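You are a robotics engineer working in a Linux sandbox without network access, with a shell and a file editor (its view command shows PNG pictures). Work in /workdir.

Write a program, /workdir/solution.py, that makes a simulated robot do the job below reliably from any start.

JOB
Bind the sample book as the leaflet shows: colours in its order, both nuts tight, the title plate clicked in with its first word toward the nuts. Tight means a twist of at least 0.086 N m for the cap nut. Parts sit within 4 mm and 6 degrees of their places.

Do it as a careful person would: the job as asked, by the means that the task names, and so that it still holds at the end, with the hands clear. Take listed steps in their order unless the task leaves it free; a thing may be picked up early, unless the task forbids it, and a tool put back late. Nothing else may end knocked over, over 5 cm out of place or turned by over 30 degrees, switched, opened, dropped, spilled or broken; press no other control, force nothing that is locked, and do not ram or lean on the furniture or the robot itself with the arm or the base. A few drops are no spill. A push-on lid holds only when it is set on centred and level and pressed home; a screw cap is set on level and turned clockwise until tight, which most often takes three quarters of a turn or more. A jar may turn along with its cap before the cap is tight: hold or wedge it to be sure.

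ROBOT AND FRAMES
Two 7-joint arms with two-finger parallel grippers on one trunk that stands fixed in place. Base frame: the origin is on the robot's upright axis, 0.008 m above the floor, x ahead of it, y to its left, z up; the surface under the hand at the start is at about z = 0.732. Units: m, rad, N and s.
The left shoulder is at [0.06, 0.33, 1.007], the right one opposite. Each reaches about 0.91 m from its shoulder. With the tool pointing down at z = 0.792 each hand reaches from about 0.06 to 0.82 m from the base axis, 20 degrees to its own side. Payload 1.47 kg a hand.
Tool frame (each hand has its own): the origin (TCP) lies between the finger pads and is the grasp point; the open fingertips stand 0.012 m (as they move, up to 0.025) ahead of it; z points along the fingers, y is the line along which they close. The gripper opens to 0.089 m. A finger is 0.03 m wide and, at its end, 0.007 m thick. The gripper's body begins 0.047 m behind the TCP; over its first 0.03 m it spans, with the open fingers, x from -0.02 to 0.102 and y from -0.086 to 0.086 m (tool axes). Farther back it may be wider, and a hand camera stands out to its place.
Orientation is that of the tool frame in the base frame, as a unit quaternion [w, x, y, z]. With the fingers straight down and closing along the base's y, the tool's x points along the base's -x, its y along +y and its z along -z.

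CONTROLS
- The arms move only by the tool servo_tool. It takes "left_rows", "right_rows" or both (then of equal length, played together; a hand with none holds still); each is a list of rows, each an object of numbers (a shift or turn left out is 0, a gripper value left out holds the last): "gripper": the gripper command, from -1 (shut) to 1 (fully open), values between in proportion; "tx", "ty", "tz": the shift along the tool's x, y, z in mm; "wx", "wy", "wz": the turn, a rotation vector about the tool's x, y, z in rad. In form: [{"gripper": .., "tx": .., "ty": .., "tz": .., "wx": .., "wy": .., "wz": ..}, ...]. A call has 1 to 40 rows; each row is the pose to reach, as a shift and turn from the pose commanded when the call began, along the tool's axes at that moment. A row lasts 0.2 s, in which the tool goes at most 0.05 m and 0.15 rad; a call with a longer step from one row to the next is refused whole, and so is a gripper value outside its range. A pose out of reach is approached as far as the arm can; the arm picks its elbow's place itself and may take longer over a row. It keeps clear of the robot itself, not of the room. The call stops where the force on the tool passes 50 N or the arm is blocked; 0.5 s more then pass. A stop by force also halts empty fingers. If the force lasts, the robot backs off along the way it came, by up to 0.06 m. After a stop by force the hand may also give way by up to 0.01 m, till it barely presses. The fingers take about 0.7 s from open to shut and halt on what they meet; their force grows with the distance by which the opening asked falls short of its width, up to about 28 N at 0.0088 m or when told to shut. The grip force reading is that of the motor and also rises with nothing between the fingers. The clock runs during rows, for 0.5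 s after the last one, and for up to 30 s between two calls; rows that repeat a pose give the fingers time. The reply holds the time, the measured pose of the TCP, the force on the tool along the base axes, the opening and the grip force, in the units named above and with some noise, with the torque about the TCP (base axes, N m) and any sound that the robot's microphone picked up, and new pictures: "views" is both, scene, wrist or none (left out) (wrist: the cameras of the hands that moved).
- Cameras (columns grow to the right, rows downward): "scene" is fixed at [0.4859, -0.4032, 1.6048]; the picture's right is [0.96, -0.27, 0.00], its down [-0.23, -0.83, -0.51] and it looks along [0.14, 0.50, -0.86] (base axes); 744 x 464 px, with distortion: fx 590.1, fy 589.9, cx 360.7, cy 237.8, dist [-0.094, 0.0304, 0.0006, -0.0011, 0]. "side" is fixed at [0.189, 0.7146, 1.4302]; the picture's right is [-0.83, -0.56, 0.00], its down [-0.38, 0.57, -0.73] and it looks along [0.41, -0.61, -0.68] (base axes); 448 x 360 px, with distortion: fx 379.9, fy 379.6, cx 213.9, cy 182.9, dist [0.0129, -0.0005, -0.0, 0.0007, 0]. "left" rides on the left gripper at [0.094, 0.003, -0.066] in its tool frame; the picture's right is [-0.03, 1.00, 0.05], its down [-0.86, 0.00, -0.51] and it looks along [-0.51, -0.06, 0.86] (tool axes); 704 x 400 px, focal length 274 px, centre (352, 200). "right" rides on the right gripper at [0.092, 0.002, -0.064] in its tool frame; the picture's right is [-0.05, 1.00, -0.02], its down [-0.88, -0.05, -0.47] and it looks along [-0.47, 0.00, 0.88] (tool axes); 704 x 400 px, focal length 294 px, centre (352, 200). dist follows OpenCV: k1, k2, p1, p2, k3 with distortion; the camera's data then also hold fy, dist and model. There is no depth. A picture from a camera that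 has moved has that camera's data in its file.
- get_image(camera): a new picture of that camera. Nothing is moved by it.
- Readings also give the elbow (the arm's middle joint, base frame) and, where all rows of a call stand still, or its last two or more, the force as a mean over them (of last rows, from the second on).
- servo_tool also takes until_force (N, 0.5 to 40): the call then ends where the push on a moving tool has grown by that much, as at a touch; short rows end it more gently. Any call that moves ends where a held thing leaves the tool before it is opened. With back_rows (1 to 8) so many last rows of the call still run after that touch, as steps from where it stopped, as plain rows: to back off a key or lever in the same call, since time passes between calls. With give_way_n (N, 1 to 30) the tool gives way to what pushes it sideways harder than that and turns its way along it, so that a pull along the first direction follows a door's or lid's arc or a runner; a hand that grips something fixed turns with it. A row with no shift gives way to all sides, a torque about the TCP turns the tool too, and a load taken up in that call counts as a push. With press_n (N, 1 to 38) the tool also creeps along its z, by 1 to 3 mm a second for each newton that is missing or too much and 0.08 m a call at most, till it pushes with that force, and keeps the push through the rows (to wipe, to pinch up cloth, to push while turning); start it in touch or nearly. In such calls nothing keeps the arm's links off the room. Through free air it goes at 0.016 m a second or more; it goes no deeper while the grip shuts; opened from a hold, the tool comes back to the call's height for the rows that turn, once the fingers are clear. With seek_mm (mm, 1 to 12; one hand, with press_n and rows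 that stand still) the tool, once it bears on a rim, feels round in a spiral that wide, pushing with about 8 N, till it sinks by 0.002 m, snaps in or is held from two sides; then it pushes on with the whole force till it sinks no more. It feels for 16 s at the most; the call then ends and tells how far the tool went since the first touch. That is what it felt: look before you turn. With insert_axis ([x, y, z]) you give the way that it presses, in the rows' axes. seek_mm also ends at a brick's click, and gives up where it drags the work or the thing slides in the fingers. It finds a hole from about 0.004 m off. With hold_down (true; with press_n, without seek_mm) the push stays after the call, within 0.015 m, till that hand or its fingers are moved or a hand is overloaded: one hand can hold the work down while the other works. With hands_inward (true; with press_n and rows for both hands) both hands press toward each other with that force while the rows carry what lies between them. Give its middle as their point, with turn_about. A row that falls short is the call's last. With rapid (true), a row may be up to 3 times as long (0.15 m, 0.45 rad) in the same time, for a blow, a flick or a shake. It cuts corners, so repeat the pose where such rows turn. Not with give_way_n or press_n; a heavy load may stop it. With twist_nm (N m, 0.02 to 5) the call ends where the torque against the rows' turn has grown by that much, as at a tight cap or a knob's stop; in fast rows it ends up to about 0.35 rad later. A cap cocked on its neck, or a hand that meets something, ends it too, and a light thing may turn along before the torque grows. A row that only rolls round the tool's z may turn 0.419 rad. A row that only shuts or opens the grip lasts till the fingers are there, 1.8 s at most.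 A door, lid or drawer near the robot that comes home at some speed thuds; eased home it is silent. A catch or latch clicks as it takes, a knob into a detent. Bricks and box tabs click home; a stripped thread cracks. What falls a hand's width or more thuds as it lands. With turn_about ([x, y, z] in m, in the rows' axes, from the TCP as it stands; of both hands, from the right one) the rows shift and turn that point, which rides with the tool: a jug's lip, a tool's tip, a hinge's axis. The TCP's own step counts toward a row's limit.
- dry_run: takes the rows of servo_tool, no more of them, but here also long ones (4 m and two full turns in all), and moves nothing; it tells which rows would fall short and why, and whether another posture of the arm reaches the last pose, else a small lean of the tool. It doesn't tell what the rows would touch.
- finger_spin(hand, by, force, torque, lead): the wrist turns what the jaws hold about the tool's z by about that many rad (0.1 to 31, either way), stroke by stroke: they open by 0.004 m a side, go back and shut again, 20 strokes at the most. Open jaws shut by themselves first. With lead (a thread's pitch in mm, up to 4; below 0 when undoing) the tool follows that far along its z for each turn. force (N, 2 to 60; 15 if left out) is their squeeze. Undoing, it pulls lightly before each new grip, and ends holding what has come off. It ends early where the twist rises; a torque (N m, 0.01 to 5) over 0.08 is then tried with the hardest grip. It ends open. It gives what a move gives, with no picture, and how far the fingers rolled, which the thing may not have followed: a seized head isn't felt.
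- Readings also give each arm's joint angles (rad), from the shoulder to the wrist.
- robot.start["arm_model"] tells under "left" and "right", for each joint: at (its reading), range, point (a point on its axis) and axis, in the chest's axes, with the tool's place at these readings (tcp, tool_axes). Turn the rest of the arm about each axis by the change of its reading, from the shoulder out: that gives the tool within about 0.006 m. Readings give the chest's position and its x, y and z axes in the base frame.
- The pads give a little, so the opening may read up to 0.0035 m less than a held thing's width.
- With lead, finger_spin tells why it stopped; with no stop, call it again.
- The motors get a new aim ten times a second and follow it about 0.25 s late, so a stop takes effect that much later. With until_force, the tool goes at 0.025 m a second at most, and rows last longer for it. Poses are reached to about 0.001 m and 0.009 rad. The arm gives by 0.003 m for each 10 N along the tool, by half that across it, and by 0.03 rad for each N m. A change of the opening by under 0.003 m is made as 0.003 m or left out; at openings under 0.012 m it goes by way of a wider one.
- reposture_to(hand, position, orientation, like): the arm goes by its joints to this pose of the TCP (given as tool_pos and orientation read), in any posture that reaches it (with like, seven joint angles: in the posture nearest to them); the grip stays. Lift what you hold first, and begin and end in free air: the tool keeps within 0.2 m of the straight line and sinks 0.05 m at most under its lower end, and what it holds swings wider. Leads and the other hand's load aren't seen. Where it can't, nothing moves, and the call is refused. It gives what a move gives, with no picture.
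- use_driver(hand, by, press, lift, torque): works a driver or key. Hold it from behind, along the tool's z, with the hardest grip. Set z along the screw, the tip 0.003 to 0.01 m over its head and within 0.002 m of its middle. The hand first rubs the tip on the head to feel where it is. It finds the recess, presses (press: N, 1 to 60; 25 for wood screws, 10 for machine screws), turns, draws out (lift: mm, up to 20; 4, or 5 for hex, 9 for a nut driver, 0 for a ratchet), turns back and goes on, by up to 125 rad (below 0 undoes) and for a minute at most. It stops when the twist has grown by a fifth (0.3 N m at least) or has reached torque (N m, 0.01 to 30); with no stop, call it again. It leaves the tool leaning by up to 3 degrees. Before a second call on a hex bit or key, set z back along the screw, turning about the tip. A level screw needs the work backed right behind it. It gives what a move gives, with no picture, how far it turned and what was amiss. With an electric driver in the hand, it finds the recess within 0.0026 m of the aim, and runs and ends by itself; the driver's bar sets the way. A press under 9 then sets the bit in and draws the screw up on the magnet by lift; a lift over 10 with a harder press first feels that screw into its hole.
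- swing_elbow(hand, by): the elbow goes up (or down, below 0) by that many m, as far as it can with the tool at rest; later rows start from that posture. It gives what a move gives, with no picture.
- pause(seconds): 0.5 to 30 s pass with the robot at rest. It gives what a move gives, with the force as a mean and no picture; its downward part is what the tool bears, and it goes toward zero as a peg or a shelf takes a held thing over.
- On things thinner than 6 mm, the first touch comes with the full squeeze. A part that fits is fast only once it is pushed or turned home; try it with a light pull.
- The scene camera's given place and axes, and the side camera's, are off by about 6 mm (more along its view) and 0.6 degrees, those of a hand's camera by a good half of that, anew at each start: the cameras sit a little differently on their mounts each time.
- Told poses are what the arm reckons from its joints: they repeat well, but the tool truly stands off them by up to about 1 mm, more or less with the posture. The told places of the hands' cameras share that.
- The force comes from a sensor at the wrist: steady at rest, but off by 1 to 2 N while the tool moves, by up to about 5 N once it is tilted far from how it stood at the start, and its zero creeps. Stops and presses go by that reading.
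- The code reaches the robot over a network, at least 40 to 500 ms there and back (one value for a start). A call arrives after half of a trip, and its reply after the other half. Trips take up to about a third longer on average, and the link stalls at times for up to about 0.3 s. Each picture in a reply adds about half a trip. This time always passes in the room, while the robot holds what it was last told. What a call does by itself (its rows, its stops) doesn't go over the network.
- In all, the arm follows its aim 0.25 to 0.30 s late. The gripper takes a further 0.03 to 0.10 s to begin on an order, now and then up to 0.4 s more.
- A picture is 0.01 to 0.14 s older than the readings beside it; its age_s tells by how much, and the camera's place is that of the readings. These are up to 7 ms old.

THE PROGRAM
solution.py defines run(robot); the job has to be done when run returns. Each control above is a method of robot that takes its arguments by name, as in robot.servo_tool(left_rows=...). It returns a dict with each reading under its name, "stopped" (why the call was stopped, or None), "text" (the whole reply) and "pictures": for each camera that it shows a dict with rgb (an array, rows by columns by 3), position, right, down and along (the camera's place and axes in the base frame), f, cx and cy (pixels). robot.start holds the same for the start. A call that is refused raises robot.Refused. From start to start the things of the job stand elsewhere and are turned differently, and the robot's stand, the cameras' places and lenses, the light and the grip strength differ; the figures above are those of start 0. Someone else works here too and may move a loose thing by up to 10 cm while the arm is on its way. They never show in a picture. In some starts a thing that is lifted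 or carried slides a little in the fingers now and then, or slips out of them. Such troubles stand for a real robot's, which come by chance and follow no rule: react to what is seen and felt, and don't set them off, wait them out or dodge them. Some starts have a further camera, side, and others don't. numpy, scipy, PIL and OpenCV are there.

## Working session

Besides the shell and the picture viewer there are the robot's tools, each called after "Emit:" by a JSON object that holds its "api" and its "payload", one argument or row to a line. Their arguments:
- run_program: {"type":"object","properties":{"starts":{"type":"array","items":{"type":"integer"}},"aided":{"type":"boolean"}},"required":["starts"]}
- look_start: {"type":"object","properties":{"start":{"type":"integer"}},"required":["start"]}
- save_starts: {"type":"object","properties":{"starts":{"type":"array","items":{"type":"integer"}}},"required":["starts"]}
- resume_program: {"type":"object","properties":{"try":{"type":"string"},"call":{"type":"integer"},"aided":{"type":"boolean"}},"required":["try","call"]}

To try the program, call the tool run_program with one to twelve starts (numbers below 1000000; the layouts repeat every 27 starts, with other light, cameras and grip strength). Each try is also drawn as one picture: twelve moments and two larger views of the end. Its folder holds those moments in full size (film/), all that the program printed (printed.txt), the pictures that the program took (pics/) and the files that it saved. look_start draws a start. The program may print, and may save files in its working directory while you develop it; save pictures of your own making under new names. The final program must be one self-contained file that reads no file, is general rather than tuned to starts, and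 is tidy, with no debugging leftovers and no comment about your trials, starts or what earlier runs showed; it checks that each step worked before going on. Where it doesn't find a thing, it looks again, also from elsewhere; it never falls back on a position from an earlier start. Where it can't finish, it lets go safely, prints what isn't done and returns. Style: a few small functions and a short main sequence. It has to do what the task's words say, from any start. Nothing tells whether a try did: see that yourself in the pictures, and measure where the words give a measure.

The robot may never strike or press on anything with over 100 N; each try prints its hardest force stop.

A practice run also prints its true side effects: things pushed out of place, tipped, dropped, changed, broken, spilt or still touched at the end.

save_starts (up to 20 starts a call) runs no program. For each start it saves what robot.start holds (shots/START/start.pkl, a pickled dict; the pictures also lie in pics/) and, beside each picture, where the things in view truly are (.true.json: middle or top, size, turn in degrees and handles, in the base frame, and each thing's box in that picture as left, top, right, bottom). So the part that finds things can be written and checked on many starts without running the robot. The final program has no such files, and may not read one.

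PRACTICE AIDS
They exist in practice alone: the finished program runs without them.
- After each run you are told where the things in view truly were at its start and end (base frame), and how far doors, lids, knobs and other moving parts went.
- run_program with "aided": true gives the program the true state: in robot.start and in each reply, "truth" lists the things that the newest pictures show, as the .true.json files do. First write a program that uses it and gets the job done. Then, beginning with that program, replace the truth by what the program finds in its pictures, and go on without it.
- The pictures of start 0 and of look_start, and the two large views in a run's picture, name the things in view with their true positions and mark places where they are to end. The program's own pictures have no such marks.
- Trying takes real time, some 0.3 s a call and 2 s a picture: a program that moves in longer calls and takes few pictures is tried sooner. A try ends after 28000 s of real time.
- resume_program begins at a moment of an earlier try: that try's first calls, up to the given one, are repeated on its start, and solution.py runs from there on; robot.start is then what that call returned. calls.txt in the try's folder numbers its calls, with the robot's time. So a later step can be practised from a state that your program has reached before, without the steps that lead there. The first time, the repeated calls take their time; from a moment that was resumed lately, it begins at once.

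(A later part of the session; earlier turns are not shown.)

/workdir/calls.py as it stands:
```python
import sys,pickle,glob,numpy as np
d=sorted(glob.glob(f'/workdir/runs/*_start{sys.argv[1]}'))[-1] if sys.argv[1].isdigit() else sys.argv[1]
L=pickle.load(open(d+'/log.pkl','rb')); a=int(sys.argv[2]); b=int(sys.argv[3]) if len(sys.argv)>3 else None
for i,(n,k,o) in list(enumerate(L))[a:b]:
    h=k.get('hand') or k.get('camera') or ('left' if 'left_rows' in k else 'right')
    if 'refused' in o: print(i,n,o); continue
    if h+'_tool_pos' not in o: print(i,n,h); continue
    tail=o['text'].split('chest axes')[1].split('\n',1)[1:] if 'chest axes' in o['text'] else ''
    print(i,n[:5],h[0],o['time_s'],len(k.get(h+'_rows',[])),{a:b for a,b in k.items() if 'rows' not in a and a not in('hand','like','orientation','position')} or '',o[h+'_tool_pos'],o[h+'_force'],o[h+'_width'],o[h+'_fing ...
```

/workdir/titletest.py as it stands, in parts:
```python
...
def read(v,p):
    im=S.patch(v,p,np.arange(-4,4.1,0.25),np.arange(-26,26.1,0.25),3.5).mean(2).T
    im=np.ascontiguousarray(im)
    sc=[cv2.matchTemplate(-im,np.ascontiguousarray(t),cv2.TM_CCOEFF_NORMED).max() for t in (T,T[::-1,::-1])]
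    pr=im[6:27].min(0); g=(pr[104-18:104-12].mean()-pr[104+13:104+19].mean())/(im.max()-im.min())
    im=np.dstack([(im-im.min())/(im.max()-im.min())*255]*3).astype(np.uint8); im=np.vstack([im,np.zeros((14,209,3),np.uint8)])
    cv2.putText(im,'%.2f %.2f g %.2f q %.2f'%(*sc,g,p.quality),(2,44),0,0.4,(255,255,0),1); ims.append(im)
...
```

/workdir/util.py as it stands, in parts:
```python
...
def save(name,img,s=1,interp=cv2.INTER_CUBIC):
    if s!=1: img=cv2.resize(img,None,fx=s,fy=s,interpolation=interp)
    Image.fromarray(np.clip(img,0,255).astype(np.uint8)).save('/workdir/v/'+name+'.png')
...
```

```bash
cd /workdir && cat src/a_core.py src/b_view.py src/c_vision.py
```

```text
"""Binds the sample book: leaves and spacers in the leaflet's order, cover, strip, nuts and title plate.

Poses are 4 x 4 matrices in the base frame. A part's frame lies on its underside, midway between its
holes, with x toward the book's free end. A hand's frame is its tool frame turned over, so that z
points up when the fingers point down, and x points away from the hand's camera.
"""
from copy import copy
from dataclasses import dataclass, replace
from itertools import chain

import cv2
import numpy as np
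from numpy.linalg import inv, norm
from scipy.optimize import linear_sum_assignment
from scipy.spatial.transform import Rotation

MM = 0.001
QUARTER = np.pi / 2
TURNED_OVER = np.diag([-1.0, 1.0, -1.0, 1.0])
FULL_OPENING = 0.0888
NOMINAL_TABLE = 0.74
UPRIGHT_REACH = 0.705  # from the shoulder, with the fingers pointing down
TRAVEL = 0.115  # the height over the table at which a loaded hand clears everything
THREAD_PITCH = 0.8  # mm
TIGHT = 0.11  # N m, safely over the 0.086 asked for
ELBOW_UP = [0.2, 0.0, 0.0, 2.0, 0.0, 1.2, -1.5]
LOOKING_AHEAD = [0.5, 0.3, -0.2, 1.8, 0.0, 0.5, -2.6]


class Trouble(Exception):
    """A step that did not work."""


# ---------------------------------------------------------------- geometry

def frame(x=0.0, y=0.0, z=0.0, yaw=0.0, pitch=0.0, roll=0.0):
    (cy, cp, cr), (sy, sp, sr) = np.cos([yaw, pitch, roll]), np.sin([yaw, pitch, roll])
    return np.array([[cy * cp, cy * sp * sr - sy * cr, cy * sp * cr + sy * sr, x],
                     [sy * cp, sy * sp * sr + cy * cr, sy * sp * cr - cy * sr, y],
                     [-sp, cp * sr, cp * cr, z],
                     [0.0, 0.0, 0.0, 1.0]])


def coordinates(pose):
    yaw, roll = np.arctan2(pose[1, 0], pose[0, 0]), np.arctan2(pose[2, 1], pose[2, 2])
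    return np.r_[pose[:3, 3], yaw, np.arctan2(-pose[2, 0], norm(pose[:2, 0])), roll]


def apply(pose, points):
    return np.asarray(points) @ pose[:3, :3].T + pose[:3, 3]


def raised(pose, height):
    return frame(z=height) @ pose


def levelled(pose):
    return frame(*coordinates(pose)[:4])


def wrapped(angle):
    return (angle + np.pi) % (2 * np.pi) - np.pi


def fingertip(opening):
    """How far the fingertips stand beyond the tool's centre at this opening."""
    return np.sqrt(0.055 ** 2 - (opening / 2 - 0.009) ** 2) - 0.030


# ---------------------------------------------------------------- pictures

class View:
    """One picture of a hand's camera."""

    def __init__(self, picture, arm):
        self.arm, self.hand, self.opening, self.held = arm, arm.pose, arm.opening, arm.held
        self.told = frame(*picture["position"])
        self.told[:3, :3] = Rotation.from_matrix(np.c_[picture["right"], picture["down"], picture["along"]]).as_matrix()
        self.focal, self.middle = picture["f"], np.array([picture["cx"], picture["cy"]]) - 0.5
        self.rgb = cv2.GaussianBlur(np.asarray(picture["rgb"], np.float32) / 255, (0, 0), 0.6)
        self.lab = cv2.cvtColor(self.rgb, cv2.COLOR_RGB2Lab)

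    @property
    def pose(self):
        return self.told @ self.arm.camera_error

    def from_hand(self):
        """The same view, placed in the hand's frame."""
        view = copy(self)
        view.told, view.hand = inv(self.hand) @ self.told, np.eye(4)
        return view

    def pixels(self, points, nudge=np.eye(4)):
        local = apply(inv(self.pose @ nudge), points)
        return self.focal * local[..., :2] / np.maximum(local[..., 2:], MM) + self.middle

    def point(self, pixels, height):
        """Where the rays through these pixels meet a level plane."""
        flat = (np.asarray(pixels, float) - self.middle) / self.focal
        rays = flat @ self.pose[:3, :2].T + self.pose[:3, 2]
        return self.pose[:3, 3] + rays * (height - self.pose[2, 3]) / rays[..., 2:]

    def shows(self, points):
        """Which points lie within the picture and not behind the fingers or what they hold."""
        seen = (np.abs(self.pixels(points) - self.middle) < self.middle - 3).all(-1)
        eye = apply(inv(self.hand), self.pose[:3, 3])
        rays = apply(inv(self.hand), points) - eye
        for x in (-0.016, 0.0, 0.016):
            share = (x - eye[0]) / np.maximum(rays[..., 0], 1e-6)
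            out = np.abs(eye[1] + share * rays[..., 1]) - self.opening / 2
            up = eye[2] + share * rays[..., 2] + fingertip(self.opening)
            seen &= ~((share < 1) & (up > -0.003) & (out > -0.001) & (out < 0.010 + 0.5 * up))
        if self.held:
            share = (self.held.pose[2, 3] - eye[2]) / np.minimum(rays[..., 2], -1e-6)
            seen &= (share > 0.85) | (self.held.gap(eye + share[..., None] * rays) > 0.003)
        return seen


def sample(image, pixels):
    return cv2.remap(image, np.float32(pixels), None, cv2.INTER_LINEAR, borderMode=cv2.BORDER_REPLICATE)


def grid(pose, xs, ys):
    x, y = np.meshgrid(xs, ys)
    return apply(pose, np.dstack([x, y, 0 * x]))


# ---------------------------------------------------------------- shapes, in mm at nominal size

SLABS = {  # near end, far end, half width, thickness
    "back cover": (-10.3, 115.8, 26.6, 3.3),
    "front cover": (-10.3, 115.8, 26.6, 3.3),
    "leaf": (-10.4, 114.5, 26.0, 2.0),
    "spacer": (-10.4, 10.4, 26.0, 2.7),
    "brass strip": (-10.4, 10.4, 26.0, 3.7),
    "title plate": (-29.8, 29.8, 11.6, 3.5),
    "title frame": (-33.2, 33.2, 15.0, 2.0),
    "nut": (-7.6, 7.6, 7.6, 13.6),
}
POSTS = (-17.26, 17.26)
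POST_RADIUS, POST_TOP, HOLE_RADIUS = 2.25, 51.8, 2.7
NUT_RADIUS, NUT_FACE, NUT_COLLAR, NUT_SHOULDER, NUT_TOP = 7.1, 6.8, 4.6, 3.4, 13.6
CLOTH_START, CLOTH_TOP = 14.6, 4.7
FRAME_MIDDLE, FRAME_TOP = 66.2, 5.3
TITLE_UNPRESSED = 3.3 * MM  # over the floor of its frame
PANELS = [(x, y, 0) for x in (176.7, 91.8) for y in (156, 78, 0, -78, -156)]  # lower edges of the leaflet's steps
LEAF_COUNT = 7


@dataclass
class Part:
    kind: str
    pose: np.ndarray
    unit: float  # metres for each nominal millimetre
    quality: float = 0.0
    colour: np.ndarray = None
    layers: tuple = ()  # what is threaded on its posts
    nuts: int = 0  # how many of its posts are capped

    @property
    def middle(self):
        near, far, _, top = np.multiply(SLABS[self.kind], self.unit)
        return apply(self.pose, [(near + far) / 2, 0, top / 2 if self.kind == "nut" else 0])

    @property
    def height(self):
        return sum(SLABS[kind][3] for kind in (self.kind, *self.layers))

    def gap(self, points):
        """How far outside the part's outline the points lie."""
        near, far, half, _ = np.multiply(SLABS[self.kind], self.unit)
        local = apply(inv(self.pose), points)
        return np.max([near - local[..., 0], local[..., 0] - far, np.abs(local[..., 1]) - half], axis=0)


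def line(a, b):
    """Points along an edge, each with the edge's direction."""
    a, b = np.array(a, float), np.array(b, float)
    count = int(np.clip(norm(b - a) / 1.5, 4, 20))
    return np.c_[np.linspace(a, b, count + 2)[1:-1], np.tile((b - a) / norm(b - a), (count, 1))]


def arc(x, y, z, radius, facing=0.0, span=2 * np.pi):
    count = int(span * (3 + radius / 2))
    angle = facing + span * ((np.arange(count) + 0.5) / count - 0.5)
    c, s = np.cos(angle), np.sin(angle)
    return np.c_[x + radius * c, y + radius * s, z + 0 * c, -s, c, 0 * c]


def box(eye, near, far, half, low, top):
    """The four sides of a box: their upper edges, and the lower ones of those that face the eye."""
    sides = [((near, -half), (near, half), eye[0] < near), ((near, -half), (far, -half), eye[1] < -half),
             ((near, half), (far, half), eye[1] > half), ((far, -half), (far, half), eye[0] > far)]
    return [np.vstack([line((*a, z), (*b, z)) for z in {top, low if facing else top}]) for a, b, facing in sides]


def flanks(eye, y, radius, low, top):
    """The two outlines of an upright cylinder."""
    toward = np.arctan2(eye[1] - y, eye[0])
    graze = np.arccos(min(radius / np.hypot(eye[0], eye[1] - y), 1))
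    feet = [(radius * np.cos(a), y + radius * np.sin(a)) for a in (toward - graze, toward + graze)]
    return np.vstack([line((*foot, low), (*foot, top)) for foot in feet])


def post(eye, y, foot):
    away = np.arctan2(y - eye[1], -eye[0])
    return np.vstack([flanks(eye, y, POST_RADIUS, foot, POST_TOP - 2), arc(0, y, POST_TOP, 1.2, away, 3),
                      arc(0, y, foot, POST_RADIUS, away + np.pi, 2)])


def nut_edges(eye, upright):
    """The edges that stand out on a shiny cap nut as it stands, lies or stands on its head."""
    toward = np.arctan2(eye[1], eye[0])
    if upright > 0.7:
        return [arc(0, 0, NUT_TOP, NUT_FACE, facing, np.pi) for facing in (0, np.pi)]
    bore = [arc(0, 0, 0, POST_RADIUS)] if eye[2] < -0.4 * norm(eye[:2]) else []
    if upright < -0.7:
        return bore + [arc(0, 0, NUT_SHOULDER, NUT_RADIUS, toward + np.pi, np.pi), arc(0, 0, NUT_TOP, NUT_RADIUS, toward, np.pi)]
    streaks = [line((x, y, 5), (x, y, 12)) for x, y in arc(0, 0, 0, NUT_RADIUS, toward, 1.4)[::2, :2]]
    rims = [arc(0, 0, z, radius, toward + np.pi * facing, 2.0) for z, radius, facing in
            ((0, NUT_COLLAR, eye[2] < 0), (NUT_SHOULDER, NUT_RADIUS, False), (NUT_TOP, NUT_RADIUS, eye[2] > NUT_TOP))]
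    return bore + rims + [flanks(eye, 0, NUT_RADIUS, NUT_SHOULDER + 1, NUT_TOP - 2), np.vstack(streaks)]


def edges(part, eye):
    """The part's edges as seen from the eye, feature by feature."""
    if part.kind == "nut":
        return nut_edges(eye, part.pose[2, 2])
    near, far, half, top = SLABS[part.kind]
    holes = [arc(0, y, top, HOLE_RADIUS) for y in POSTS]
    outline = box(eye, near, far, half, 0, top)
    if part.kind == "leaf":
        cloth = box(eye, CLOTH_START, far - 0.6, half - 0.6, CLOTH_TOP - 0.7, CLOTH_TOP - 0.7)
        return [np.vstack(box(eye, near, CLOTH_START, half, 0, top)[:3])] + cloth + holes
    if part.kind == "front cover":
        rims = [box(eye, FRAME_MIDDLE - a, FRAME_MIDDLE + a, b, FRAME_TOP, FRAME_TOP) for a, b in ((33.2, 15), (30.1, 11.9))]
        return outline + [np.vstack(rim) for rim in rims] + [np.vstack(holes)]
    if part.kind == "title frame":
        return outline + box(eye, -30.1, 30.1, 11.9, top, top)
    if part.kind == "back cover":
        spine = box(eye, *SLABS["spacer"][:3], part.height, part.height)
        posts = [arc(0, y, part.height + NUT_TOP, NUT_RADIUS) for y in POSTS[:part.nuts]]
        posts += [post(eye, y, part.height) for y in POSTS[part.nuts:]]
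        if "brass strip" in part.layers:
            return [spine[0], np.vstack(spine[1:3]), spine[3], np.vstack(posts)]
        return ([np.vstack(spine[:3])] if part.layers else outline) + posts
    return outline if part.kind == "title plate" else outline + holes


# ---------------------------------------------------------------- fitting shapes to pictures

def visible_edges(view, part):
    """The edge points that the view shows, and the number of the feature that each belongs to."""
    features = edges(part, apply(inv(part.pose), view.pose[:3, 3]) / part.unit)
    points = np.vstack(features)
    numbers = np.repeat(np.arange(len(features)), [len(feature) for feature in features])
    seen = view.shows(apply(part.pose, points[:, :3] * part.unit))
    return points[seen], numbers[seen]


def projected(view, part, points):
    """Edge points as pixels, with unit vectors along and across the edge."""
    pixels = view.pixels(apply(part.pose, points[:, :3] * part.unit))
    along = view.pixels(apply(part.pose, (points[:, :3] + 0.1 * points[:, 3:]) * part.unit)) - pixels
    along /= norm(along, axis=1, keepdims=True) + 1e-12
    return pixels, along, along[:, ::-1] * [1, -1]


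def contrast(view, spots, across, along):
    """How fast the colour changes at the spots in the direction across."""
    rise = sum(sample(view.lab, spots + (k * along + 0.75 * across)[:, None])
               - sample(view.lab, spots + (k * along - 0.75 * across)[:, None]) for k in (-1, 0, 1))
    return norm(rise, axis=2) / 4.5


def nearest_edges(view, pixels, along, across, reach):
    """How far across from each pixel the picture has an edge, and how sure that is."""
    steps = np.arange(-2.5 * reach - 1, 2.5 * reach + 1.1, 0.5)
    strength = contrast(view, pixels[:, None] + steps[:, None] * across[:, None], across, along)
    before, here, after = strength[:, :-2], strength[:, 1:-1], strength[:, 2:]
    peak = (here > before) & (here >= after)
    offset = steps[1:-1] + 0.25 * peak * (after - before) / np.maximum(2 * here - before - after, 1e-6)
    sure = peak * here ** 2 / (here ** 2 + 4) * np.exp(-0.5 * (offset / reach) ** 2)
    best = np.arange(len(pixels)), (sure * here).argmax(1)
    return offset[best], sure[best]


def quality(views, part, shifts=np.zeros((1, 3))):
    """From 0 to 1 for each shift of the part: how well the pictures have edges along each of its features."""
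    scores = []
    for view in views:
        points, numbers = visible_edges(view, part)
        if len(points) < 20:
            return np.zeros(len(shifts))
        _, along, across = projected(view, part, points)
        spots = view.pixels(apply(part.pose, points[:, None, :3] * part.unit) + shifts)
        good, bad = contrast(view, spots, across, along) ** 2, contrast(view, spots, along, across) ** 2
        agreement = (good - bad) / (good + bad + 1)
        scores += [agreement[numbers == n].mean(0) for n in set(numbers) if (numbers == n).sum() >= 6]
    return np.exp(np.log(np.maximum(scores, 0.03)).mean(0)) if scores else np.zeros(len(shifts))


def scan(views, part, reach):
    """The part at the best of the places within reach that lie level with it."""
    steps = np.arange(-reach, reach + MM / 2, MM)
    shifts = grid(np.eye(4), steps, steps).reshape(-1, 3)
    scores = quality(views, part, shifts)
    return replace(part, pose=frame(*shifts[scores.argmax()]) @ part.pose, quality=scores.max())


def fit(views, part, spread, reach=3.0, calibrating=False):
    """The part, moved till its edges lie on those in the views.

    The spread tells how far off its six coordinates may be. When calibrating, the part's size
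    and the error in the camera's place are found too.
    """
    camera_spread = [0.04] + [3 * MM] * 3 + [0.006] * 3
    spread = np.r_[spread, camera_spread if calibrating else np.zeros(7)]
    basis = np.diag(spread)[spread > 0]
    state = np.zeros(len(basis))

    def moved(change):
        return replace(part, pose=part.pose @ frame(*change[:6]), unit=part.unit * (1 + change[6]))

    def pixels_after(view, points, change):
        there = moved(change)
        return view.pixels(apply(there.pose, points[:, :3] * there.unit), frame(*change[7:]))

    for width in np.r_[np.geomspace(reach, 0.8, 6), 0.8]:
        stiffness, pull, change = np.eye(len(basis)), -state, state @ basis
        for view in views:
            points = visible_edges(view, moved(change))[0]
            if len(points):
                pixels = pixels_after(view, points, change)
                _, along, across = projected(view, moved(change), points)
                offset, sure = nearest_edges(view, pixels, along, across, width)
                slopes = np.array([((pixels_after(view, points, change + 1e-3 * b) - pixels) * across).sum(1)
                                   for b in basis]) / 1e-3
                stiffness = stiffness + (slopes * sure) @ slopes.T / (3 * width) ** 2
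                pull = pull + slopes @ (sure * offset) / (3 * width) ** 2
        state = state + np.linalg.solve(stiffness, pull)
    if calibrating:
        views[0].arm.camera_error = views[0].arm.camera_error @ frame(*(state @ basis)[7:])
    found = moved(state @ basis)
    return replace(found, quality=quality(views, found)[0])


LYING_FLAT = (5 * MM, 5 * MM, 8 * MM, 0.08, 0, 0)
LYING_ASLANT = (4 * MM, 4 * MM, 6 * MM, 0.05, 0.2, 0.2)
ON_THE_TABLE = (3 * MM, 3 * MM, 0, 0.05, 0, 0)
IN_THE_FINGERS = (2 * MM, 0.5 * MM, MM, 0.01, 0.02, 0.01)
NUT_IN_THE_FINGERS = (0.7 * MM, 0.5 * MM, 1.5 * MM, 0, 0, 0)
SURE = 0.8
STANDING, ON_ITS_HEAD = [(0, 0)], [(0, np.pi)]
ON_ITS_SIDE = [(yaw, QUARTER) for yaw in np.radians(np.arange(0, 360, 10))]


def best(parts):
    return max(parts, key=lambda part: part.quality)


def refit(views, part, spread, enough, shifts):
    """Like fit, but if that is not good enough, it also starts from these shifted poses."""
    found = fit(views, part, spread, reach=4)
    if found.quality < enough:
        found = best([found] + [fit(views, replace(part, pose=part.pose @ shift), spread, reach=4) for shift in shifts])
    return fit(views, found, spread, reach=2)


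def edge_field(view, points):
    """The picture's edges on a grid of points, as complex numbers of twice their normal's angle."""
    lab = cv2.GaussianBlur(sample(view.lab, view.pixels(points)), (0, 0), 0.7)
    rise = np.gradient(lab, axis=1) + 1j * np.gradient(lab, axis=0)
    return view.shows(points) * (rise ** 2).sum(2) / ((np.abs(rise) ** 2).sum(2) + 4)


def outlines(view, height, length, kernel, yaws, most):
    """The poses at which a level outline stands out best; the kernel gives its edges as edge_field does."""
    cell = max(length / 80, 0.9 * MM)
    level = frame(*view.pose[:2, 3], height, coordinates(view.hand)[3])
    above = view.pose[2, 3] - height
    points = grid(level, np.arange(-0.2 * above, 1.25 * above, cell), np.arange(-1.25 * above, 1.25 * above, cell))
    margin = int(0.6 * length / cell) + 3
    field = np.pad(edge_field(view, points), margin)
    field = np.float32(np.dstack([field.real, field.imag]))
    y, x = np.mgrid[-margin:margin + 1, -margin:margin + 1]
    turned = [kernel((x + 1j * y) * np.exp(-1j * yaw), cell) * np.exp(2j * yaw) for yaw in yaws]
    scores = [cv2.matchTemplate(field, np.float32(np.dstack([k.real, k.imag])), cv2.TM_CCORR) for k in turned]
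    score, yaw = np.max(scores, 0), np.take(yaws, np.argmax(scores, 0))
    for _ in range(most):
        _, top, _, (column, row) = cv2.minMaxLoc(score)
        if top < 0.3:
            return
        cv2.circle(score, (column, row), 15, 0, -1)
        yield frame(*points[row, column], coordinates(level)[3] + yaw[row, column])


def rectangles(view, height, length, width, most):
    def kernel(cells, cell):
        u, v = np.abs(cells.real) - length / 2 / cell, np.abs(cells.imag) - width / 2 / cell
        ends, sides = np.exp(-u ** 2 / 4) * (v < 0), np.exp(-v ** 2 / 2) * (u < 0)
        return 0.4 * ends / ends.sum() - 0.6 * sides / sides.sum()

    return outlines(view, height, length, kernel, np.radians(np.arange(0, 180, 4)), most)


def rings(view, height, radius, most):
    def kernel(cells, cell):
        rim = np.exp(-(np.abs(cells) - radius / cell) ** 2 / 2)
        return rim / rim.sum() * np.exp(2j * np.angle(cells))

    return outlines(view, height, 2 * radius, kernel, [0.0], most)


def patch(view, part, xs, ys, z, image=None):
    """The picture's colours on a grid of the part's own points."""
    points = grid(part.pose @ frame(z=z * part.unit), np.multiply(xs, part.unit), np.multiply(ys, part.unit))
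    return sample(view.rgb if image is None else image, view.pixels(points))


def whole(view, part):
    near, far, half, _ = np.multiply(SLABS[part.kind], part.unit)
    return view.shows(grid(part.pose, np.linspace(near, far, 8), np.linspace(-half, half, 5))).mean() > 0.9


def face_colour(view, part):
    near, far, _, top = SLABS[part.kind]
    return np.median(patch(view, part, np.linspace(-7, 7, 9) + (near + far) / 2, np.linspace(-9, 9, 9), top), (0, 1))


def tilted(view, part):
    """The part, tilted if that suits the view clearly better."""
    middle = frame(*apply(inv(part.pose), part.middle))
    tilts = [middle @ frame(0, 0, 0, 0, *tilt) @ inv(middle) for tilt in ((-0.2, 0), (0.2, 0), (0, -0.25), (0, 0.25))]
    found = refit([view], part, LYING_ASLANT, SURE, tilts)
    return found if found.quality > max(part.quality + 0.05, 0.88) else part


def flat_parts(view, models, enough=SURE):
    """The parts that are like one of these like-sized models and lie at about their height."""
    near, far, half, _ = np.multiply(SLABS[models[0].kind], models[0].unit)
    top, found = models[0].height * models[0].unit, []
    for middle in rectangles(view, models[0].pose[2, 3] + top, *sorted([far - near, 2 * half], reverse=True), 12):
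        if all(norm(middle[:2, 3] - other.middle[:2]) > half for other in found):
            yaws = [QUARTER] if far - near < 2 * half else [0, np.pi]
            poses = [middle @ frame(yaw=yaw) @ frame(-(near + far) / 2, 0, -top) for yaw in yaws]
            part = best(fit([view], replace(model, pose=pose), LYING_FLAT) for model in models for pose in poses)
            if 0.4 < part.quality < 0.92 and part.kind != "back cover":
                part = tilted(view, part)
            if part.quality > enough and whole(view, part):
                found.append(replace(part, colour=face_colour(view, part)))
    return found


def nut_at(views, middles, unit, attitudes):
    """The nut near one of these points, in whichever of the attitudes suits the views best."""
    poses = [frame(*middle, *attitude) @ frame(z=-unit * NUT_TOP / 2) for middle in middles for attitude in attitudes]
    return best(scan(views, Part("nut", pose, unit), 0.006) for pose in poses)


def likely_nuts(view, height, unit):
    nuts = [nut_at([view], [ring[:3, 3]], unit, STANDING) for ring in rings(view, height + 0.002, 7.5 * unit, 10)]
    return [nut for nut in nuts if nut.quality > 0.55]


def reading_along_x(view, plate):
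    """Yields the plate if it bears the title, turned so that this reads along its x."""
    title = cv2.putText(np.zeros((80, 560), np.uint8), "BOOK CLOTHS", (10, 60), cv2.FONT_HERSHEY_SIMPLEX, 2, 255, 8)
    x, y, columns, rows = cv2.boundingRect(title)
    title = cv2.resize(np.float32(title[y:y + rows, x:x + columns]), (188, 18), interpolation=cv2.INTER_AREA)
    title = cv2.GaussianBlur(np.pad(title, ((5, 5), (0, 0))), (0, 0), 2)

    def likeness(plate):
        face = patch(view, plate, np.arange(-28, 28.1, 0.25), np.arange(5, -5.1, -0.25), plate.height).mean(2)
        return cv2.matchTemplate(face.max(0) - face, title, cv2.TM_CCOEFF_NORMED).max()

    worse, better = sorted([plate, replace(plate, pose=plate.pose @ frame(yaw=np.pi))], key=likeness)
    if face_colour(view, plate).mean() > 0.45 and likeness(better) > max(0.48, likeness(worse) + 0.05):
        yield better


def title_plates(view, height, unit):
    plates = flat_parts(view, [Part("title plate", frame(z=height), unit)], 0.55)
    return [turned for plate in plates for turned in reading_along_x(view, plate)]


def tint(colour):
    """A colour's hue as a unit vector, which shrinks toward zero for greys."""
    chroma = colour - colour.mean(-1, keepdims=True)
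    return chroma / np.maximum(norm(chroma, axis=-1, keepdims=True), 0.25 * colour.max(-1, keepdims=True) + 0.05)


def brassy(colour):
    red, green, blue = colour + 0.02
    return np.log(green ** 2 / (red * blue)) > 0.33


def find_leaflet(view, table):
    """The standing leaflet, found by its pattern of drawings and blank paper."""
    ink = [np.add(panel, (*spot, 0)) for panel in PANELS for spot in ((37, 20), (30, 0), (24, -20))]
    ink += [(x, y, 0) for x in (-9, 42) for y in (10, -20, -50, -108, -182)] + [(-9, 100, 0), (-9, 190, 0)]
    paper = [np.add(panel, (*spot, 0)) for panel in PANELS for spot in ((60, -22), (8, 25), (4, 0))]
    paper += [(6, y, 0) for y in range(-190, 110, 40)] + [(60, 180, 0), (65, -55, 0), (45, -78, 0)]
    points, pattern = np.vstack(ink + paper) * MM, np.r_[np.zeros(len(ink)), np.ones(len(paper))]
    feet = grid(frame(z=table), np.arange(0.68, 1.02, 0.005), np.arange(-0.25, 0.4, 0.008)).reshape(-1, 3)
    blank = cv2.GaussianBlur(view.rgb.min(2), (0, 0), 1.5)
    guesses = []
    for yaw in np.arange(-0.4, 0.41, 0.04):
        for size in (0.94, 0.98, 1.02, 1.06):
            leaning = frame(yaw=yaw, pitch=-1.055)
            values = sample(blank, view.pixels(feet[:, None] + apply(leaning, points * size)))
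            match = values @ (pattern - pattern.mean()) / ((values.std(1) + 0.02) * pattern.std() * len(pattern))
            guesses.append(Part("leaflet", frame(*feet[match.argmax()]) @ leaning, size * MM, match.max()))
    return best(guesses)


def leaflet_colours(view, leaflet):
    """The colour of the leaf that each step adds: the deepest in its drawing, against the paper's white."""
    colours = []
    for x, y, _ in PANELS[1:LEAF_COUNT + 1]:
        pixels = patch(view, leaflet, x + np.arange(24, 62), y + np.arange(-28, 10), 0).reshape(-1, 3)
        pixels, share = pixels[pixels.min(1).argsort()], len(pixels) // 6
        colours.append(np.median(pixels[:share], 0) / np.median(pixels[-share // 2:], 0))
    return np.array(colours)
```

```bash
cd /workdir && cat tl.py endpic.py d.sh c.sh; ls; ls tries 2>/dev/null | tail -20; python tl.py 40
```

```text
import sys,glob,re,numpy as np
for d in sorted(glob.glob(f'runs/{int(sys.argv[1]):03d}_*')):
    t=open(d+'/dbg.txt').read().split('== title')[1:]
    for a in t:
        out=[]
        for m in re.finditer(r'(grasp|held|laid) \[(.*?)\] (\S+)|press (\S+)',a):
            if m.group(4): out.append(m.group(4)); continue
            v=np.array(m.group(2).split(),float); out.append(m.group(1)[0]+('R' if abs(v[3])>2000 else '')+' %.1f %.1f %.1f p%d'%(*v[:3],v[4])+(' q'+m.group(3) if m.group(1)=='laid' else ''))
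        if out: print(d[-2:],' | '.join(out))
# python endpic.py start... : the two large end views of the newest run of each start
from off import *
ims=[]
for s in sys.argv[1:]:
    d=folder(None,int(s)) if s.isdigit() else s
    ims.append(np.array(Image.open(d+'/film.png').convert('RGB'))[600:])
save('a',tile(ims,1))
#!/bin/bash
# d.sh [dir] [pattern]
d=${1:-$(ls -d runs/* | tail -1)}; [ -d "$d" ] || d=$(ls -d runs/*_start$1 | tail -1)
grep -E "${2:-.}" $d/dbg.txt | grep -v settle | sed 's/stopped in row.*/STOP/; s/the twist at the wrist rose to the torque asked for/TIGHT/; s/np.float32//g' | tr -s ' ' | cut -c1-${3:-200}
#!/bin/bash
python /workdir/calls.py $1 $2 $3 ${4:-0} | sed -E 's/stopped in row ([0-9]+) \((left|right) hand\): the held thing.*/LEFT@\1/; s/stopped in row ([0-9]+).*force.*/F@\1/; s/servo//; s/.until_force.://' | tr -s ' ' | cut -c1-130
ba.py
bak
bias.py
boards.py
bq.py
c.sh
c0.npy
cache.py
calls.py
d.sh
dev0.py
devtail.py
dims.py
dt.py
ed.py
endpic.py
fq.py
hb.py
hq.py
hv.py
hv2.py
iq.py
jl.py
ng.py
nq.py
nutdim.py
nutt2.py
nuttest.py
nv.py
off.py
over.py
pics
pq.py
pv.py
reach.py
restore.py
runs
shots
slips.py
solution.py
src
start0
state.py
sv.py
t1.py
t2.py
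t3.py
tc.py
td.py
td2.py
te.py
te2.py
titletest.py
tl.py
tq.py
tt.py
tv.py
util.py
v
vis.py
10 g -0.1 -0.1 -22.9 p-4 | h -0.0 0.1 -23.2 p-9 | h -0.2 0.1 -23.2 p-8 | l 0.3 -0.4 4.0 p-5 q0.97 | snap | l 1.1 -1.5 3.0 p4 q0.94
11 g 1.3 0.1 -23.3 p0 | h 1.2 0.1 -23.6 p-4 | h 1.2 -0.3 -23.9 p-1 | l -0.7 -0.2 3.2 p0 q0.99 | snap | l 0.9 -2.0 3.1 p0 q0.94
12 gR 0.3 -0.9 -22.0 p2 | hR 0.4 0.1 -22.1 p6 | hR 0.3 0.0 -21.8 p6 | l 0.1 0.4 2.9 p-3 q0.98 | snap | l 1.2 -1.7 2.9 p-3 q0.93
14 gR -0.9 -0.8 -24.3 p-2 | hR -0.4 0.4 -24.2 p7 | hR -0.4 0.3 -24.0 p9 | l 0.7 0.4 3.4 p7 q0.98 | snap | l 1.0 -0.7 3.2 p6 q0.94
15 g 0.5 -0.3 -23.2 p-1 | h -0.3 0.4 -24.6 p12 | h 0.4 0.4 -24.3 p4 | l 1.2 -0.4 2.5 p5 q0.98 | None | l 2.2 -0.8 2.9 p15 q0.99 | snap | l 2.3 -0.5 2.8 p2 q0.95
16 gR -0.3 -0.2 -22.9 p1 | hR 0.4 0.2 -23.7 p0 | hR 0.5 -0.0 -23.6 p4 | l 0.6 0.4 2.9 p20 q0.99 | snap | l 1.3 0.2 2.9 p1 q0.95
18 gR 0.1 -0.3 -23.1 p1 | hR 0.1 0.7 -23.2 p9 | hR 0.1 0.3 -23.3 p8 | l 0.4 0.4 3.3 p0 q0.99 | snap | l 1.5 -0.1 3.0 p4 q0.96
19 g 0.6 0.1 -22.9 p-5 | h 0.6 -0.0 -23.4 p-5 | h 0.9 -0.0 -23.3 p-7 | l 1.0 -0.6 3.8 p14 q0.97 | snap | l 1.7 -0.2 4.5 p-1 q0.95
20 gR 0.6 0.2 -22.4 p2 | hR 1.0 -0.0 -22.1 p10 | hR 0.8 -0.1 -22.2 p6 | l 4.8 0.1 3.6 p7 q0.96 | snap | l 5.0 -0.5 3.0 p-12 q0.94
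33 gR 0.9 -0.7 -23.0 p0 | hR 1.2 -0.2 -23.5 p5 | hR 1.5 -0.2 -23.5 p8 | l -0.2 -0.1 2.5 p5 q0.98 | snap | l 6.1 -4.4 2.5 p-2 q0.94
```

```bash
cd /workdir && ls runs/040_*110* ; d=$(ls -d runs/040_*start110); cat $d/printed.txt; cat off.py | head -60; ls runs | tail -20
```

```text
calls.txt
dbg.txt
film
film.png
fits.pkl
log.pkl
pics
printed.txt
solution.py
The book is bound.
# offline helpers
import glob, pickle, types, numpy as np, cv2, sys, time
from PIL import Image
import util
from util import save, grid as tile, truth
def module(*extra):
    src=''.join(open(f).read() for f in sorted(glob.glob('/workdir/src/*.py'))+list(extra))
    open('/tmp/sol.py','w').write(src); sys.path.insert(0,'/tmp'); import sol; return sol
def folder(run,start): return glob.glob(f'/workdir/runs/{run:03d}_start{start}')[0] if run is not None else sorted(glob.glob(f'/workdir/runs/*_start{start}'))[-1]
def log(d):
    L=pickle.load(open(d+'/log.pkl','rb'))
    files=sorted([f for f in glob.glob(d+'/pics/*.png') if int(f.split('/')[-1].split('_')[0])>0],key=lambda f:int(f.split('/')[-1].split('_')[0])); k=0
    files=files[len(files)-sum(len(o.get('pictures',{})) for n,a,o in L[1:]):]
    for n,a,o in L[1:]:
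        for c,p in o.get('pictures',{}).items():
            assert c in files[k]; p['file']=files[k]; k+=1
    return L
def views(S,d,which=None):
    L=log(d); r=types.SimpleNamespace(start=L[0][2]); arms={s:S.Arm(r,s) for s in ('left','right')}; out=[]
    for n,a,o in L[1:]:
        if 'left_tool_pos' in o:
            for A in arms.values(): A.reply=o
        for c,p in o.get('pictures',{}).items():
            out.append(S.View(dict(p,rgb=np.array(Image.open(p['file']).convert('RGB'))),arms[c]) if which is None or len(out) in which else None)
    return out
def img(v): return (v.rgb*255).astype(np.uint8)
SURV=[(8,0),(8,1)]+[(9,s) for s in (2,8,10,12,14,17,24,25)]
def facts(s):
    b=[t for t in truth(s%27) if t['name']=='back cover'][0]; return b['foot_top_z'][0],b['size'][0]/0.127
def over(S,v,parts,k=1.0,im=None,text=True):
    im=cv2.resize(img(v),None,fx=k,fy=k,interpolation=cv2.INTER_CUBIC) if im is None else im
    for p in parts:
        P=S.visible_edges(v,p)[0]
        if not len(P): continue
        u=(S.projected(v,p,P)[0]+0.5)*k-0.5
        for q in np.round(u).astype(int): cv2.circle(im,tuple(q.tolist()),1 if k>1.5 else 0,(0,255,255) if p.quality>0.5 else (255,0,255),-1)
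        if text: cv2.putText(im,'%s %.2f'%(p.kind[:2],p.quality),tuple((u.mean(0)-[25,0]).astype(int).tolist()),0,0.45,(255,0,0),1)
    return im
def zoom(S,v,parts,size=390,pad=10,text=''):
    U=[S.projected(v,p,P)[0] for p in parts for P in [S.visible_edges(v,p)[0]] if len(P)]
    if not U: return np.zeros((size,size,3),np.uint8)
    u=np.vstack(U); lo=u.min(0)-pad; hi=u.max(0)+pad; s=size/(hi-lo).max(); lo=(lo+hi)/2-size/s/2
    im=cv2.warpAffine(img(v),np.array([[s,0,-lo[0]*s],[0,s,-lo[1]*s]]),(size,size),flags=cv2.INTER_CUBIC)
    for k,u in enumerate(U):
        for q in np.round((u-lo)*s).astype(int): cv2.circle(im,tuple(q.tolist()),1,[(0,255,255),(255,0,255)][k%2],-1)
    cv2.putText(im,text+' '+' '.join('%.2f'%p.quality for p in parts),(3,14),0,0.5,(255,0,0),1)
    return im
class End(BaseException): pass
def replay(d,src=None,hook=None):
    """runs the run's own program (or src) on its log; returns module, list of (caller, call no, views, guess, result)"""
    import importlib.util, io
    L=log(d); spec=importlib.util.spec_from_file_location('rp',src or d+'/solution.py'); S=importlib.util.module_from_spec(spec); sys.modules['rp']=S; spec.loader.exec_module(S)
    class R:
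        start=L[0][2]; i=0; log=property(lambda s:[0]*(s.i+1))
        class Refused(Exception): pass
        def __getattr__(s,n):
            def f(**k):
                s.i+=1
                if s.i>=len(L) or L[s.i][0]!=n: print('replay ends at',s.i,'of',len(L)); raise End
                o=L[s.i][2]
038_start2
038_start3
039_start2
039_start4
040_start110
040_start111
040_start112
040_start113
040_start114
040_start115
040_start116
040_start117
040_start118
040_start119
040_start120
040_start133
041_start112
041_start117
041_start133
041_start42
```

```bash
cd /workdir && python endpic.py runs/040_start120 runs/040_start133 runs/040_start119 && python -c "
from PIL import Image; print(Image.open('v/a.png').size)"
```

```text
(1280, 1200)
```

View /workdir/v/a.png

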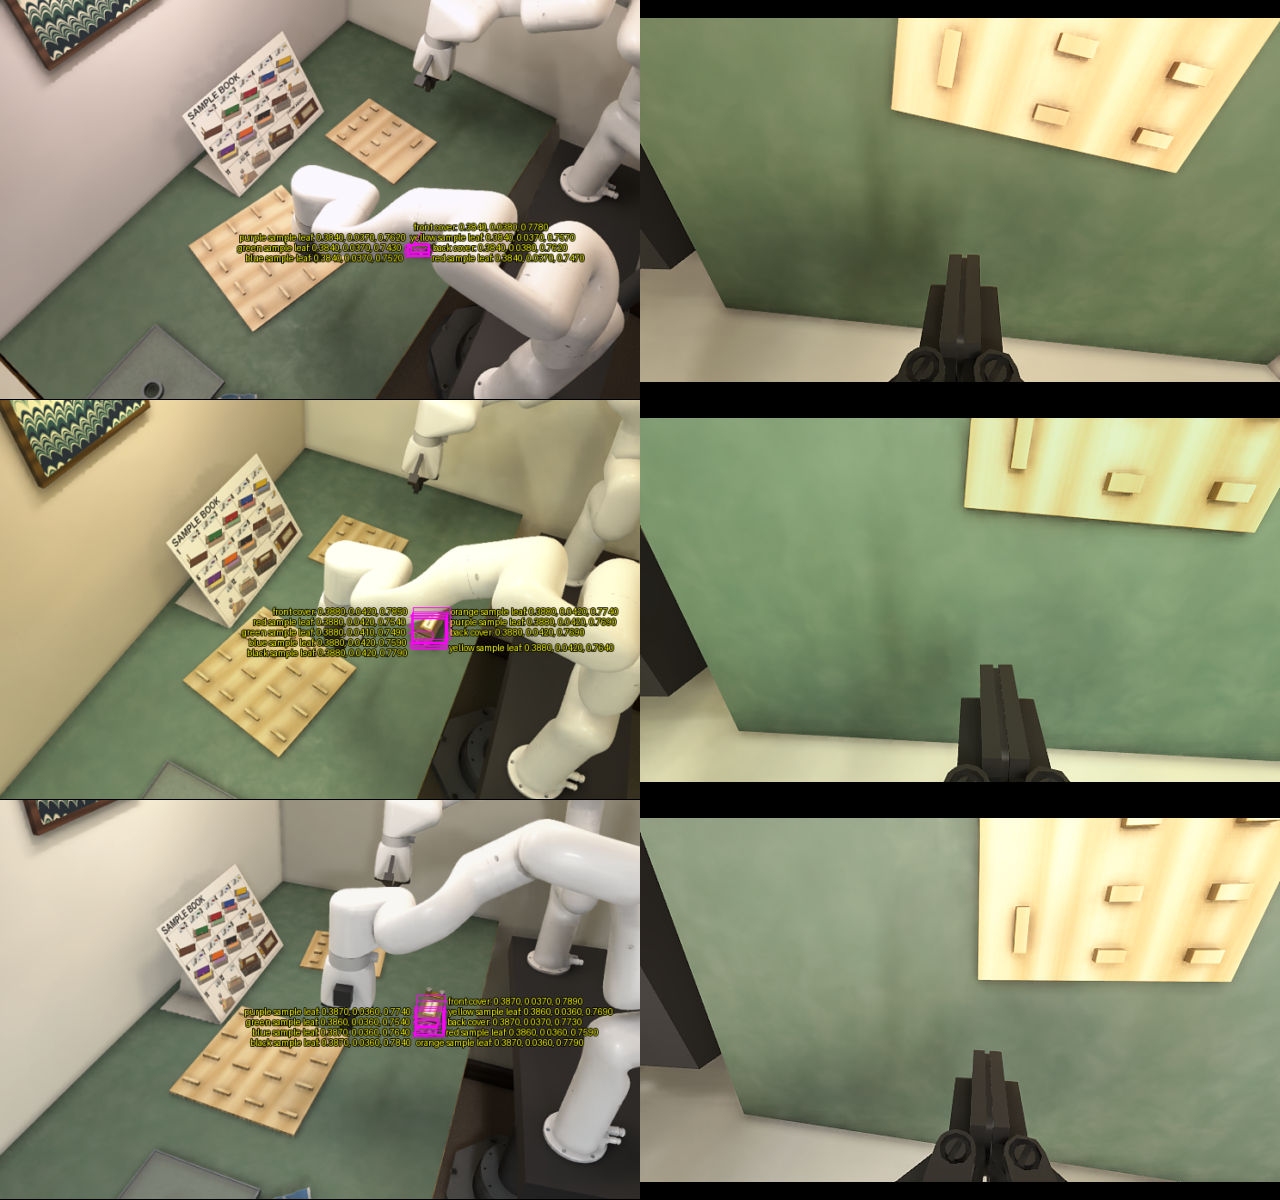

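```bash
cd /workdir && cat > lastpics.py <<'E'
# python lastpics.py RUN : crops of the last two pictures of each finished start
from off import *
ims=[]
for d in sorted(glob.glob(f'runs/{int(sys.argv[1]):03d}_*')):
    if 'is bound' not in open(d+'/printed.txt').read(): continue
    fs=sorted(glob.glob(d+'/pics/*right.png'),key=lambda f:int(f.split('/')[-1].split('_')[0]))
    for f in fs[-1:]:
        im=np.array(Image.open(f).convert('RGB'))[:, :][0:400,200:704].copy()
        cv2.putText(im,d.split('start')[-1],(5,20),0,0.7,(255,0,0),2); ims.append(cv2.resize(im,None,fx=0.75,fy=0.75,interpolation=cv2.INTER_AREA))
save('a',tile(ims,4))
E
python lastpics.py 40
```

```text
(no output)
```

View /workdir/v/a.png

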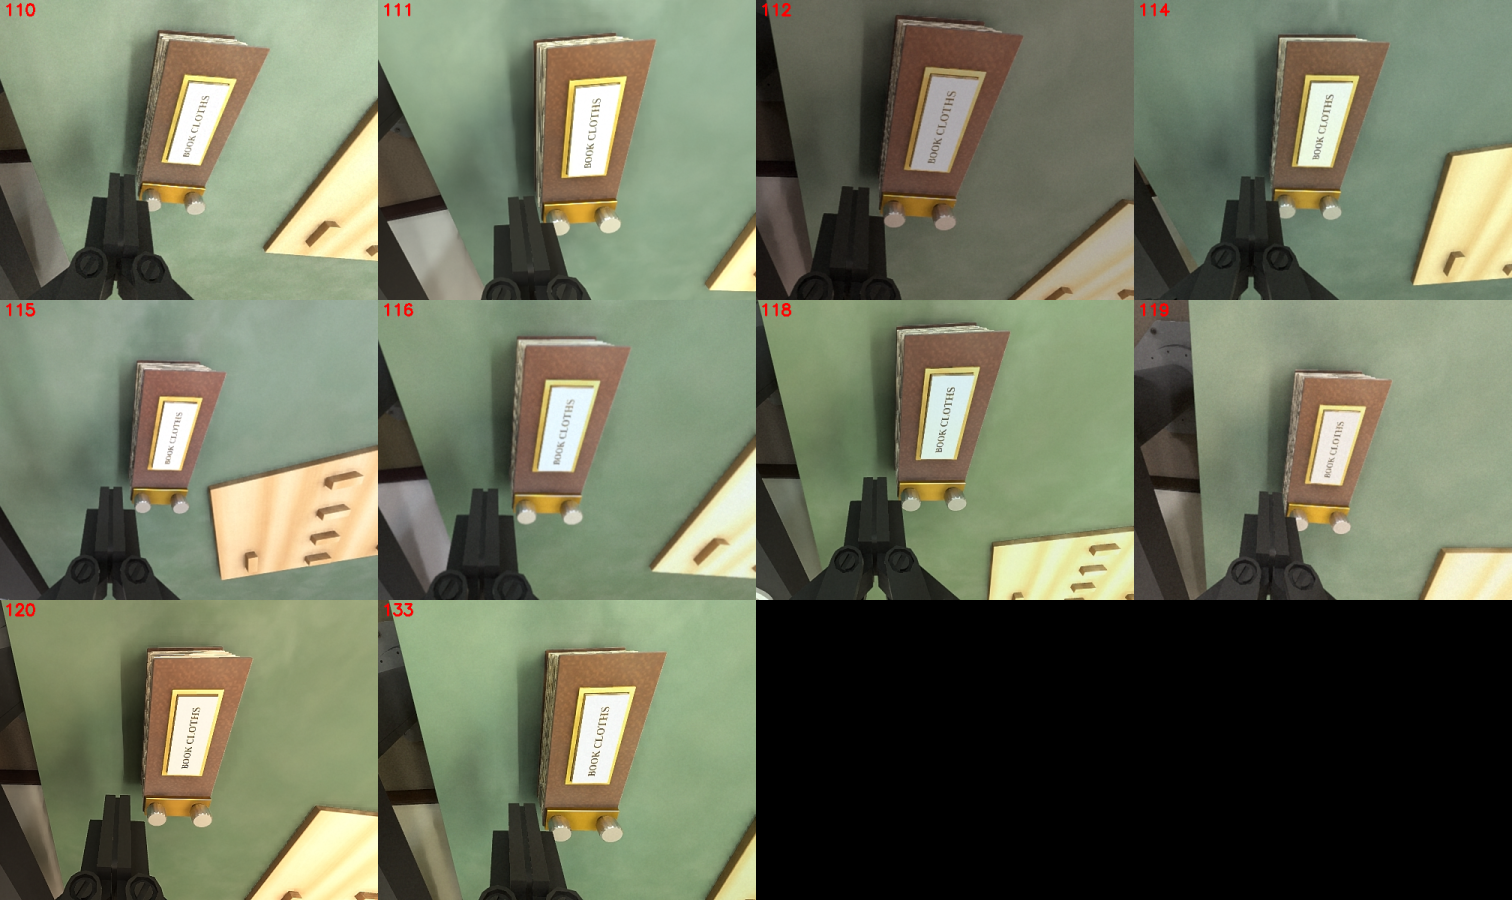

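```bash
cd /workdir && for s in 110 115 120; do echo "--- $s"; sed -n '/== first nut/,/== title/p' runs/040_start$s/dbg.txt | grep -E "spin|sunk|==" | sed 's/the twist at the wrist rose to the torque asked for/TIGHT/' | cut -c1-170; done
```

```text
--- 110
== first nut 891.6 447
  sunk [ 0.00044133 -0.00068857  0.00376593]
spin 7.994 [406.2, -12.7, 809.0, 2057.7, 5.2, 8.6] [0.2, -0.3, -0.2] -0.02 0.024 0.0 
spin 17.279 [405.2, -14.2, 806.9, 476.4, 12.2, 9.1] [0.0, 0.0, 0.0] -0.02 0.024 0.0 
spin 9.442 [402.6, -15.7, 805.5, -2718.6, -7.5, 6.6] [0.0, -0.2, -0.2] -0.02 0.0232 0.0 TIGHT
== second nut 1152.4 488
  sunk [ 0.00011327 -0.00030569  0.00388401]
spin 7.994 [367.0, -14.9, 809.3, 3097.6, -2.2, -8.0] [0.0, -0.2, -0.1] -0.02 0.024 0.0 
spin 18.326 [366.0, -14.9, 807.5, 462.3, 0.6, 6.3] [0.2, -0.2, 0.1] -0.02 0.024 0.1 
spin 7.889 [365.8, -15.3, 806.3, 1871.8, -2.8, -0.4] [0.2, -0.3, 0.0] -0.02 0.024 0.1 TIGHT
== tightening the nuts 1358.7 520
spin 0.035 [399.6, -17.5, 806.3, -1317.0, -0.0, 0.0] [0.2, -0.5, -0.1] -0.02 0.0244 0.1 TIGHT
spin 0.035 [365.5, -15.9, 806.5, -1212.6, 0.1, 7.2] [0.3, -0.2, 0.1] -0.02 0.024 0.0 TIGHT
== title plate 1441.4 551
--- 115
== first nut 791.5 438
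  sunk [ 0.00077443 -0.00117704  0.00297338]
spin 7.994 [403.4, -11.3, 812.4, 2059.3, -8.2, 9.6] [0.5, -0.3, -0.4] -0.01 0.0239 0.0 
spin 17.279 [401.0, -13.0, 810.4, 491.0, 4.4, 15.5] [0.6, -0.8, -0.5] -0.01 0.0239 0.0 
spin 12.566 [398.7, -14.3, 808.4, 487.1, 3.9, 17.5] [0.3, -0.5, -0.2] -0.01 0.0239 0.1 
spin 0.611 [399.0, -14.5, 808.4, 2909.1, -9.3, -11.0] [0.2, -0.4, 0.0] -0.01 0.0239 0.1 TIGHT
== second nut 1064.7 483
  sunk [0.00029964 0.00067054 0.00303248]
spin 7.994 [365.0, -9.7, 812.8, 3105.6, 6.2, 11.9] [0.2, -0.3, -0.5] -0.01 0.0239 0.1 
spin 18.326 [362.8, -9.9, 811.8, 480.7, -0.6, -14.6] [0.1, -0.1, -0.2] -0.01 0.0229 0.1 
spin 13.404 [363.2, -10.6, 811.0, 2726.5, 12.0, 17.9] [0.2, -0.4, -0.2] -0.02 0.0239 0.0 TIGHT
== tightening the nuts 1286.0 516
spin 1.501 [395.4, -16.4, 808.6, -1811.8, 6.0, 2.1] [0.2, -0.5, -0.4] -0.01 0.0229 0.1 TIGHT
spin 0.471 [362.7, -10.8, 809.2, -571.4, -2.5, -1.4] [0.5, -0.7, -0.3] -0.01 0.0239 0.0 TIGHT
spin 0.035 [395.5, -16.3, 809.3, -1140.5, -1.6, -6.1] [0.4, -0.2, -0.5] -0.02 0.0229 0.1 TIGHT
spin 0.035 [362.7, -11.8, 809.7, -1073.3, -1.7, 1.0] [0.2, -0.9, -0.2] -0.02 0.0236 0.1 TIGHT
== title plate 1411.7 561
--- 120
== first nut 893.7 468
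  sunk [ 0.00011392 -0.00042427  0.00373384]
spin 7.994 [406.9, -15.5, 811.2, 3097.6, -5.8, 8.1] [0.6, -0.5, -0.3] -0.01 0.0241 0.0 
spin 18.326 [405.0, -16.7, 809.3, 464.3, 5.5, 11.6] [0.4, -0.8, 0.0] -0.01 0.0241 0.1 
spin 8.168 [401.9, -17.1, 808.2, 1665.5, -4.7, 9.7] [0.2, -0.6, -0.4] 0.0 0.0241 0.1 TIGHT
== second nut 1138.3 510
  sunk [-0.00047381 -0.00080791  0.00354254]
spin 7.994 [368.5, -16.6, 810.4, 3101.6, 10.2, 7.8] [-0.1, -0.2, -0.5] 0.0 0.0241 0.0 
spin 18.326 [367.7, -16.3, 809.0, 468.1, -3.3, 5.4] [0.4, -0.4, -0.7] 0.0 0.0228 0.1 
spin 9.477 [365.0, -15.5, 808.0, -2933.3, -0.4, 4.0] [0.4, -0.2, -0.7] -0.01 0.0228 0.0 TIGHT
== tightening the nuts 1360.3 542
spin 0.82 [396.4, -19.6, 806.6, -1019.4, -7.2, -0.6] [0.6, -0.5, -1.2] -0.01 0.0228 0.1 TIGHT
spin 0.297 [363.2, -17.3, 806.7, -1402.3, 3.9, 4.6] [-0.1, -0.5, -1.1] -0.01 0.0238 0.1 TIGHT
spin 0.017 [396.5, -20.0, 807.0, -1140.5, -0.0, 0.0] [0.3, -0.4, -0.9] -0.01 0.0228 0.0 TIGHT
== title plate 1465.7 579
```

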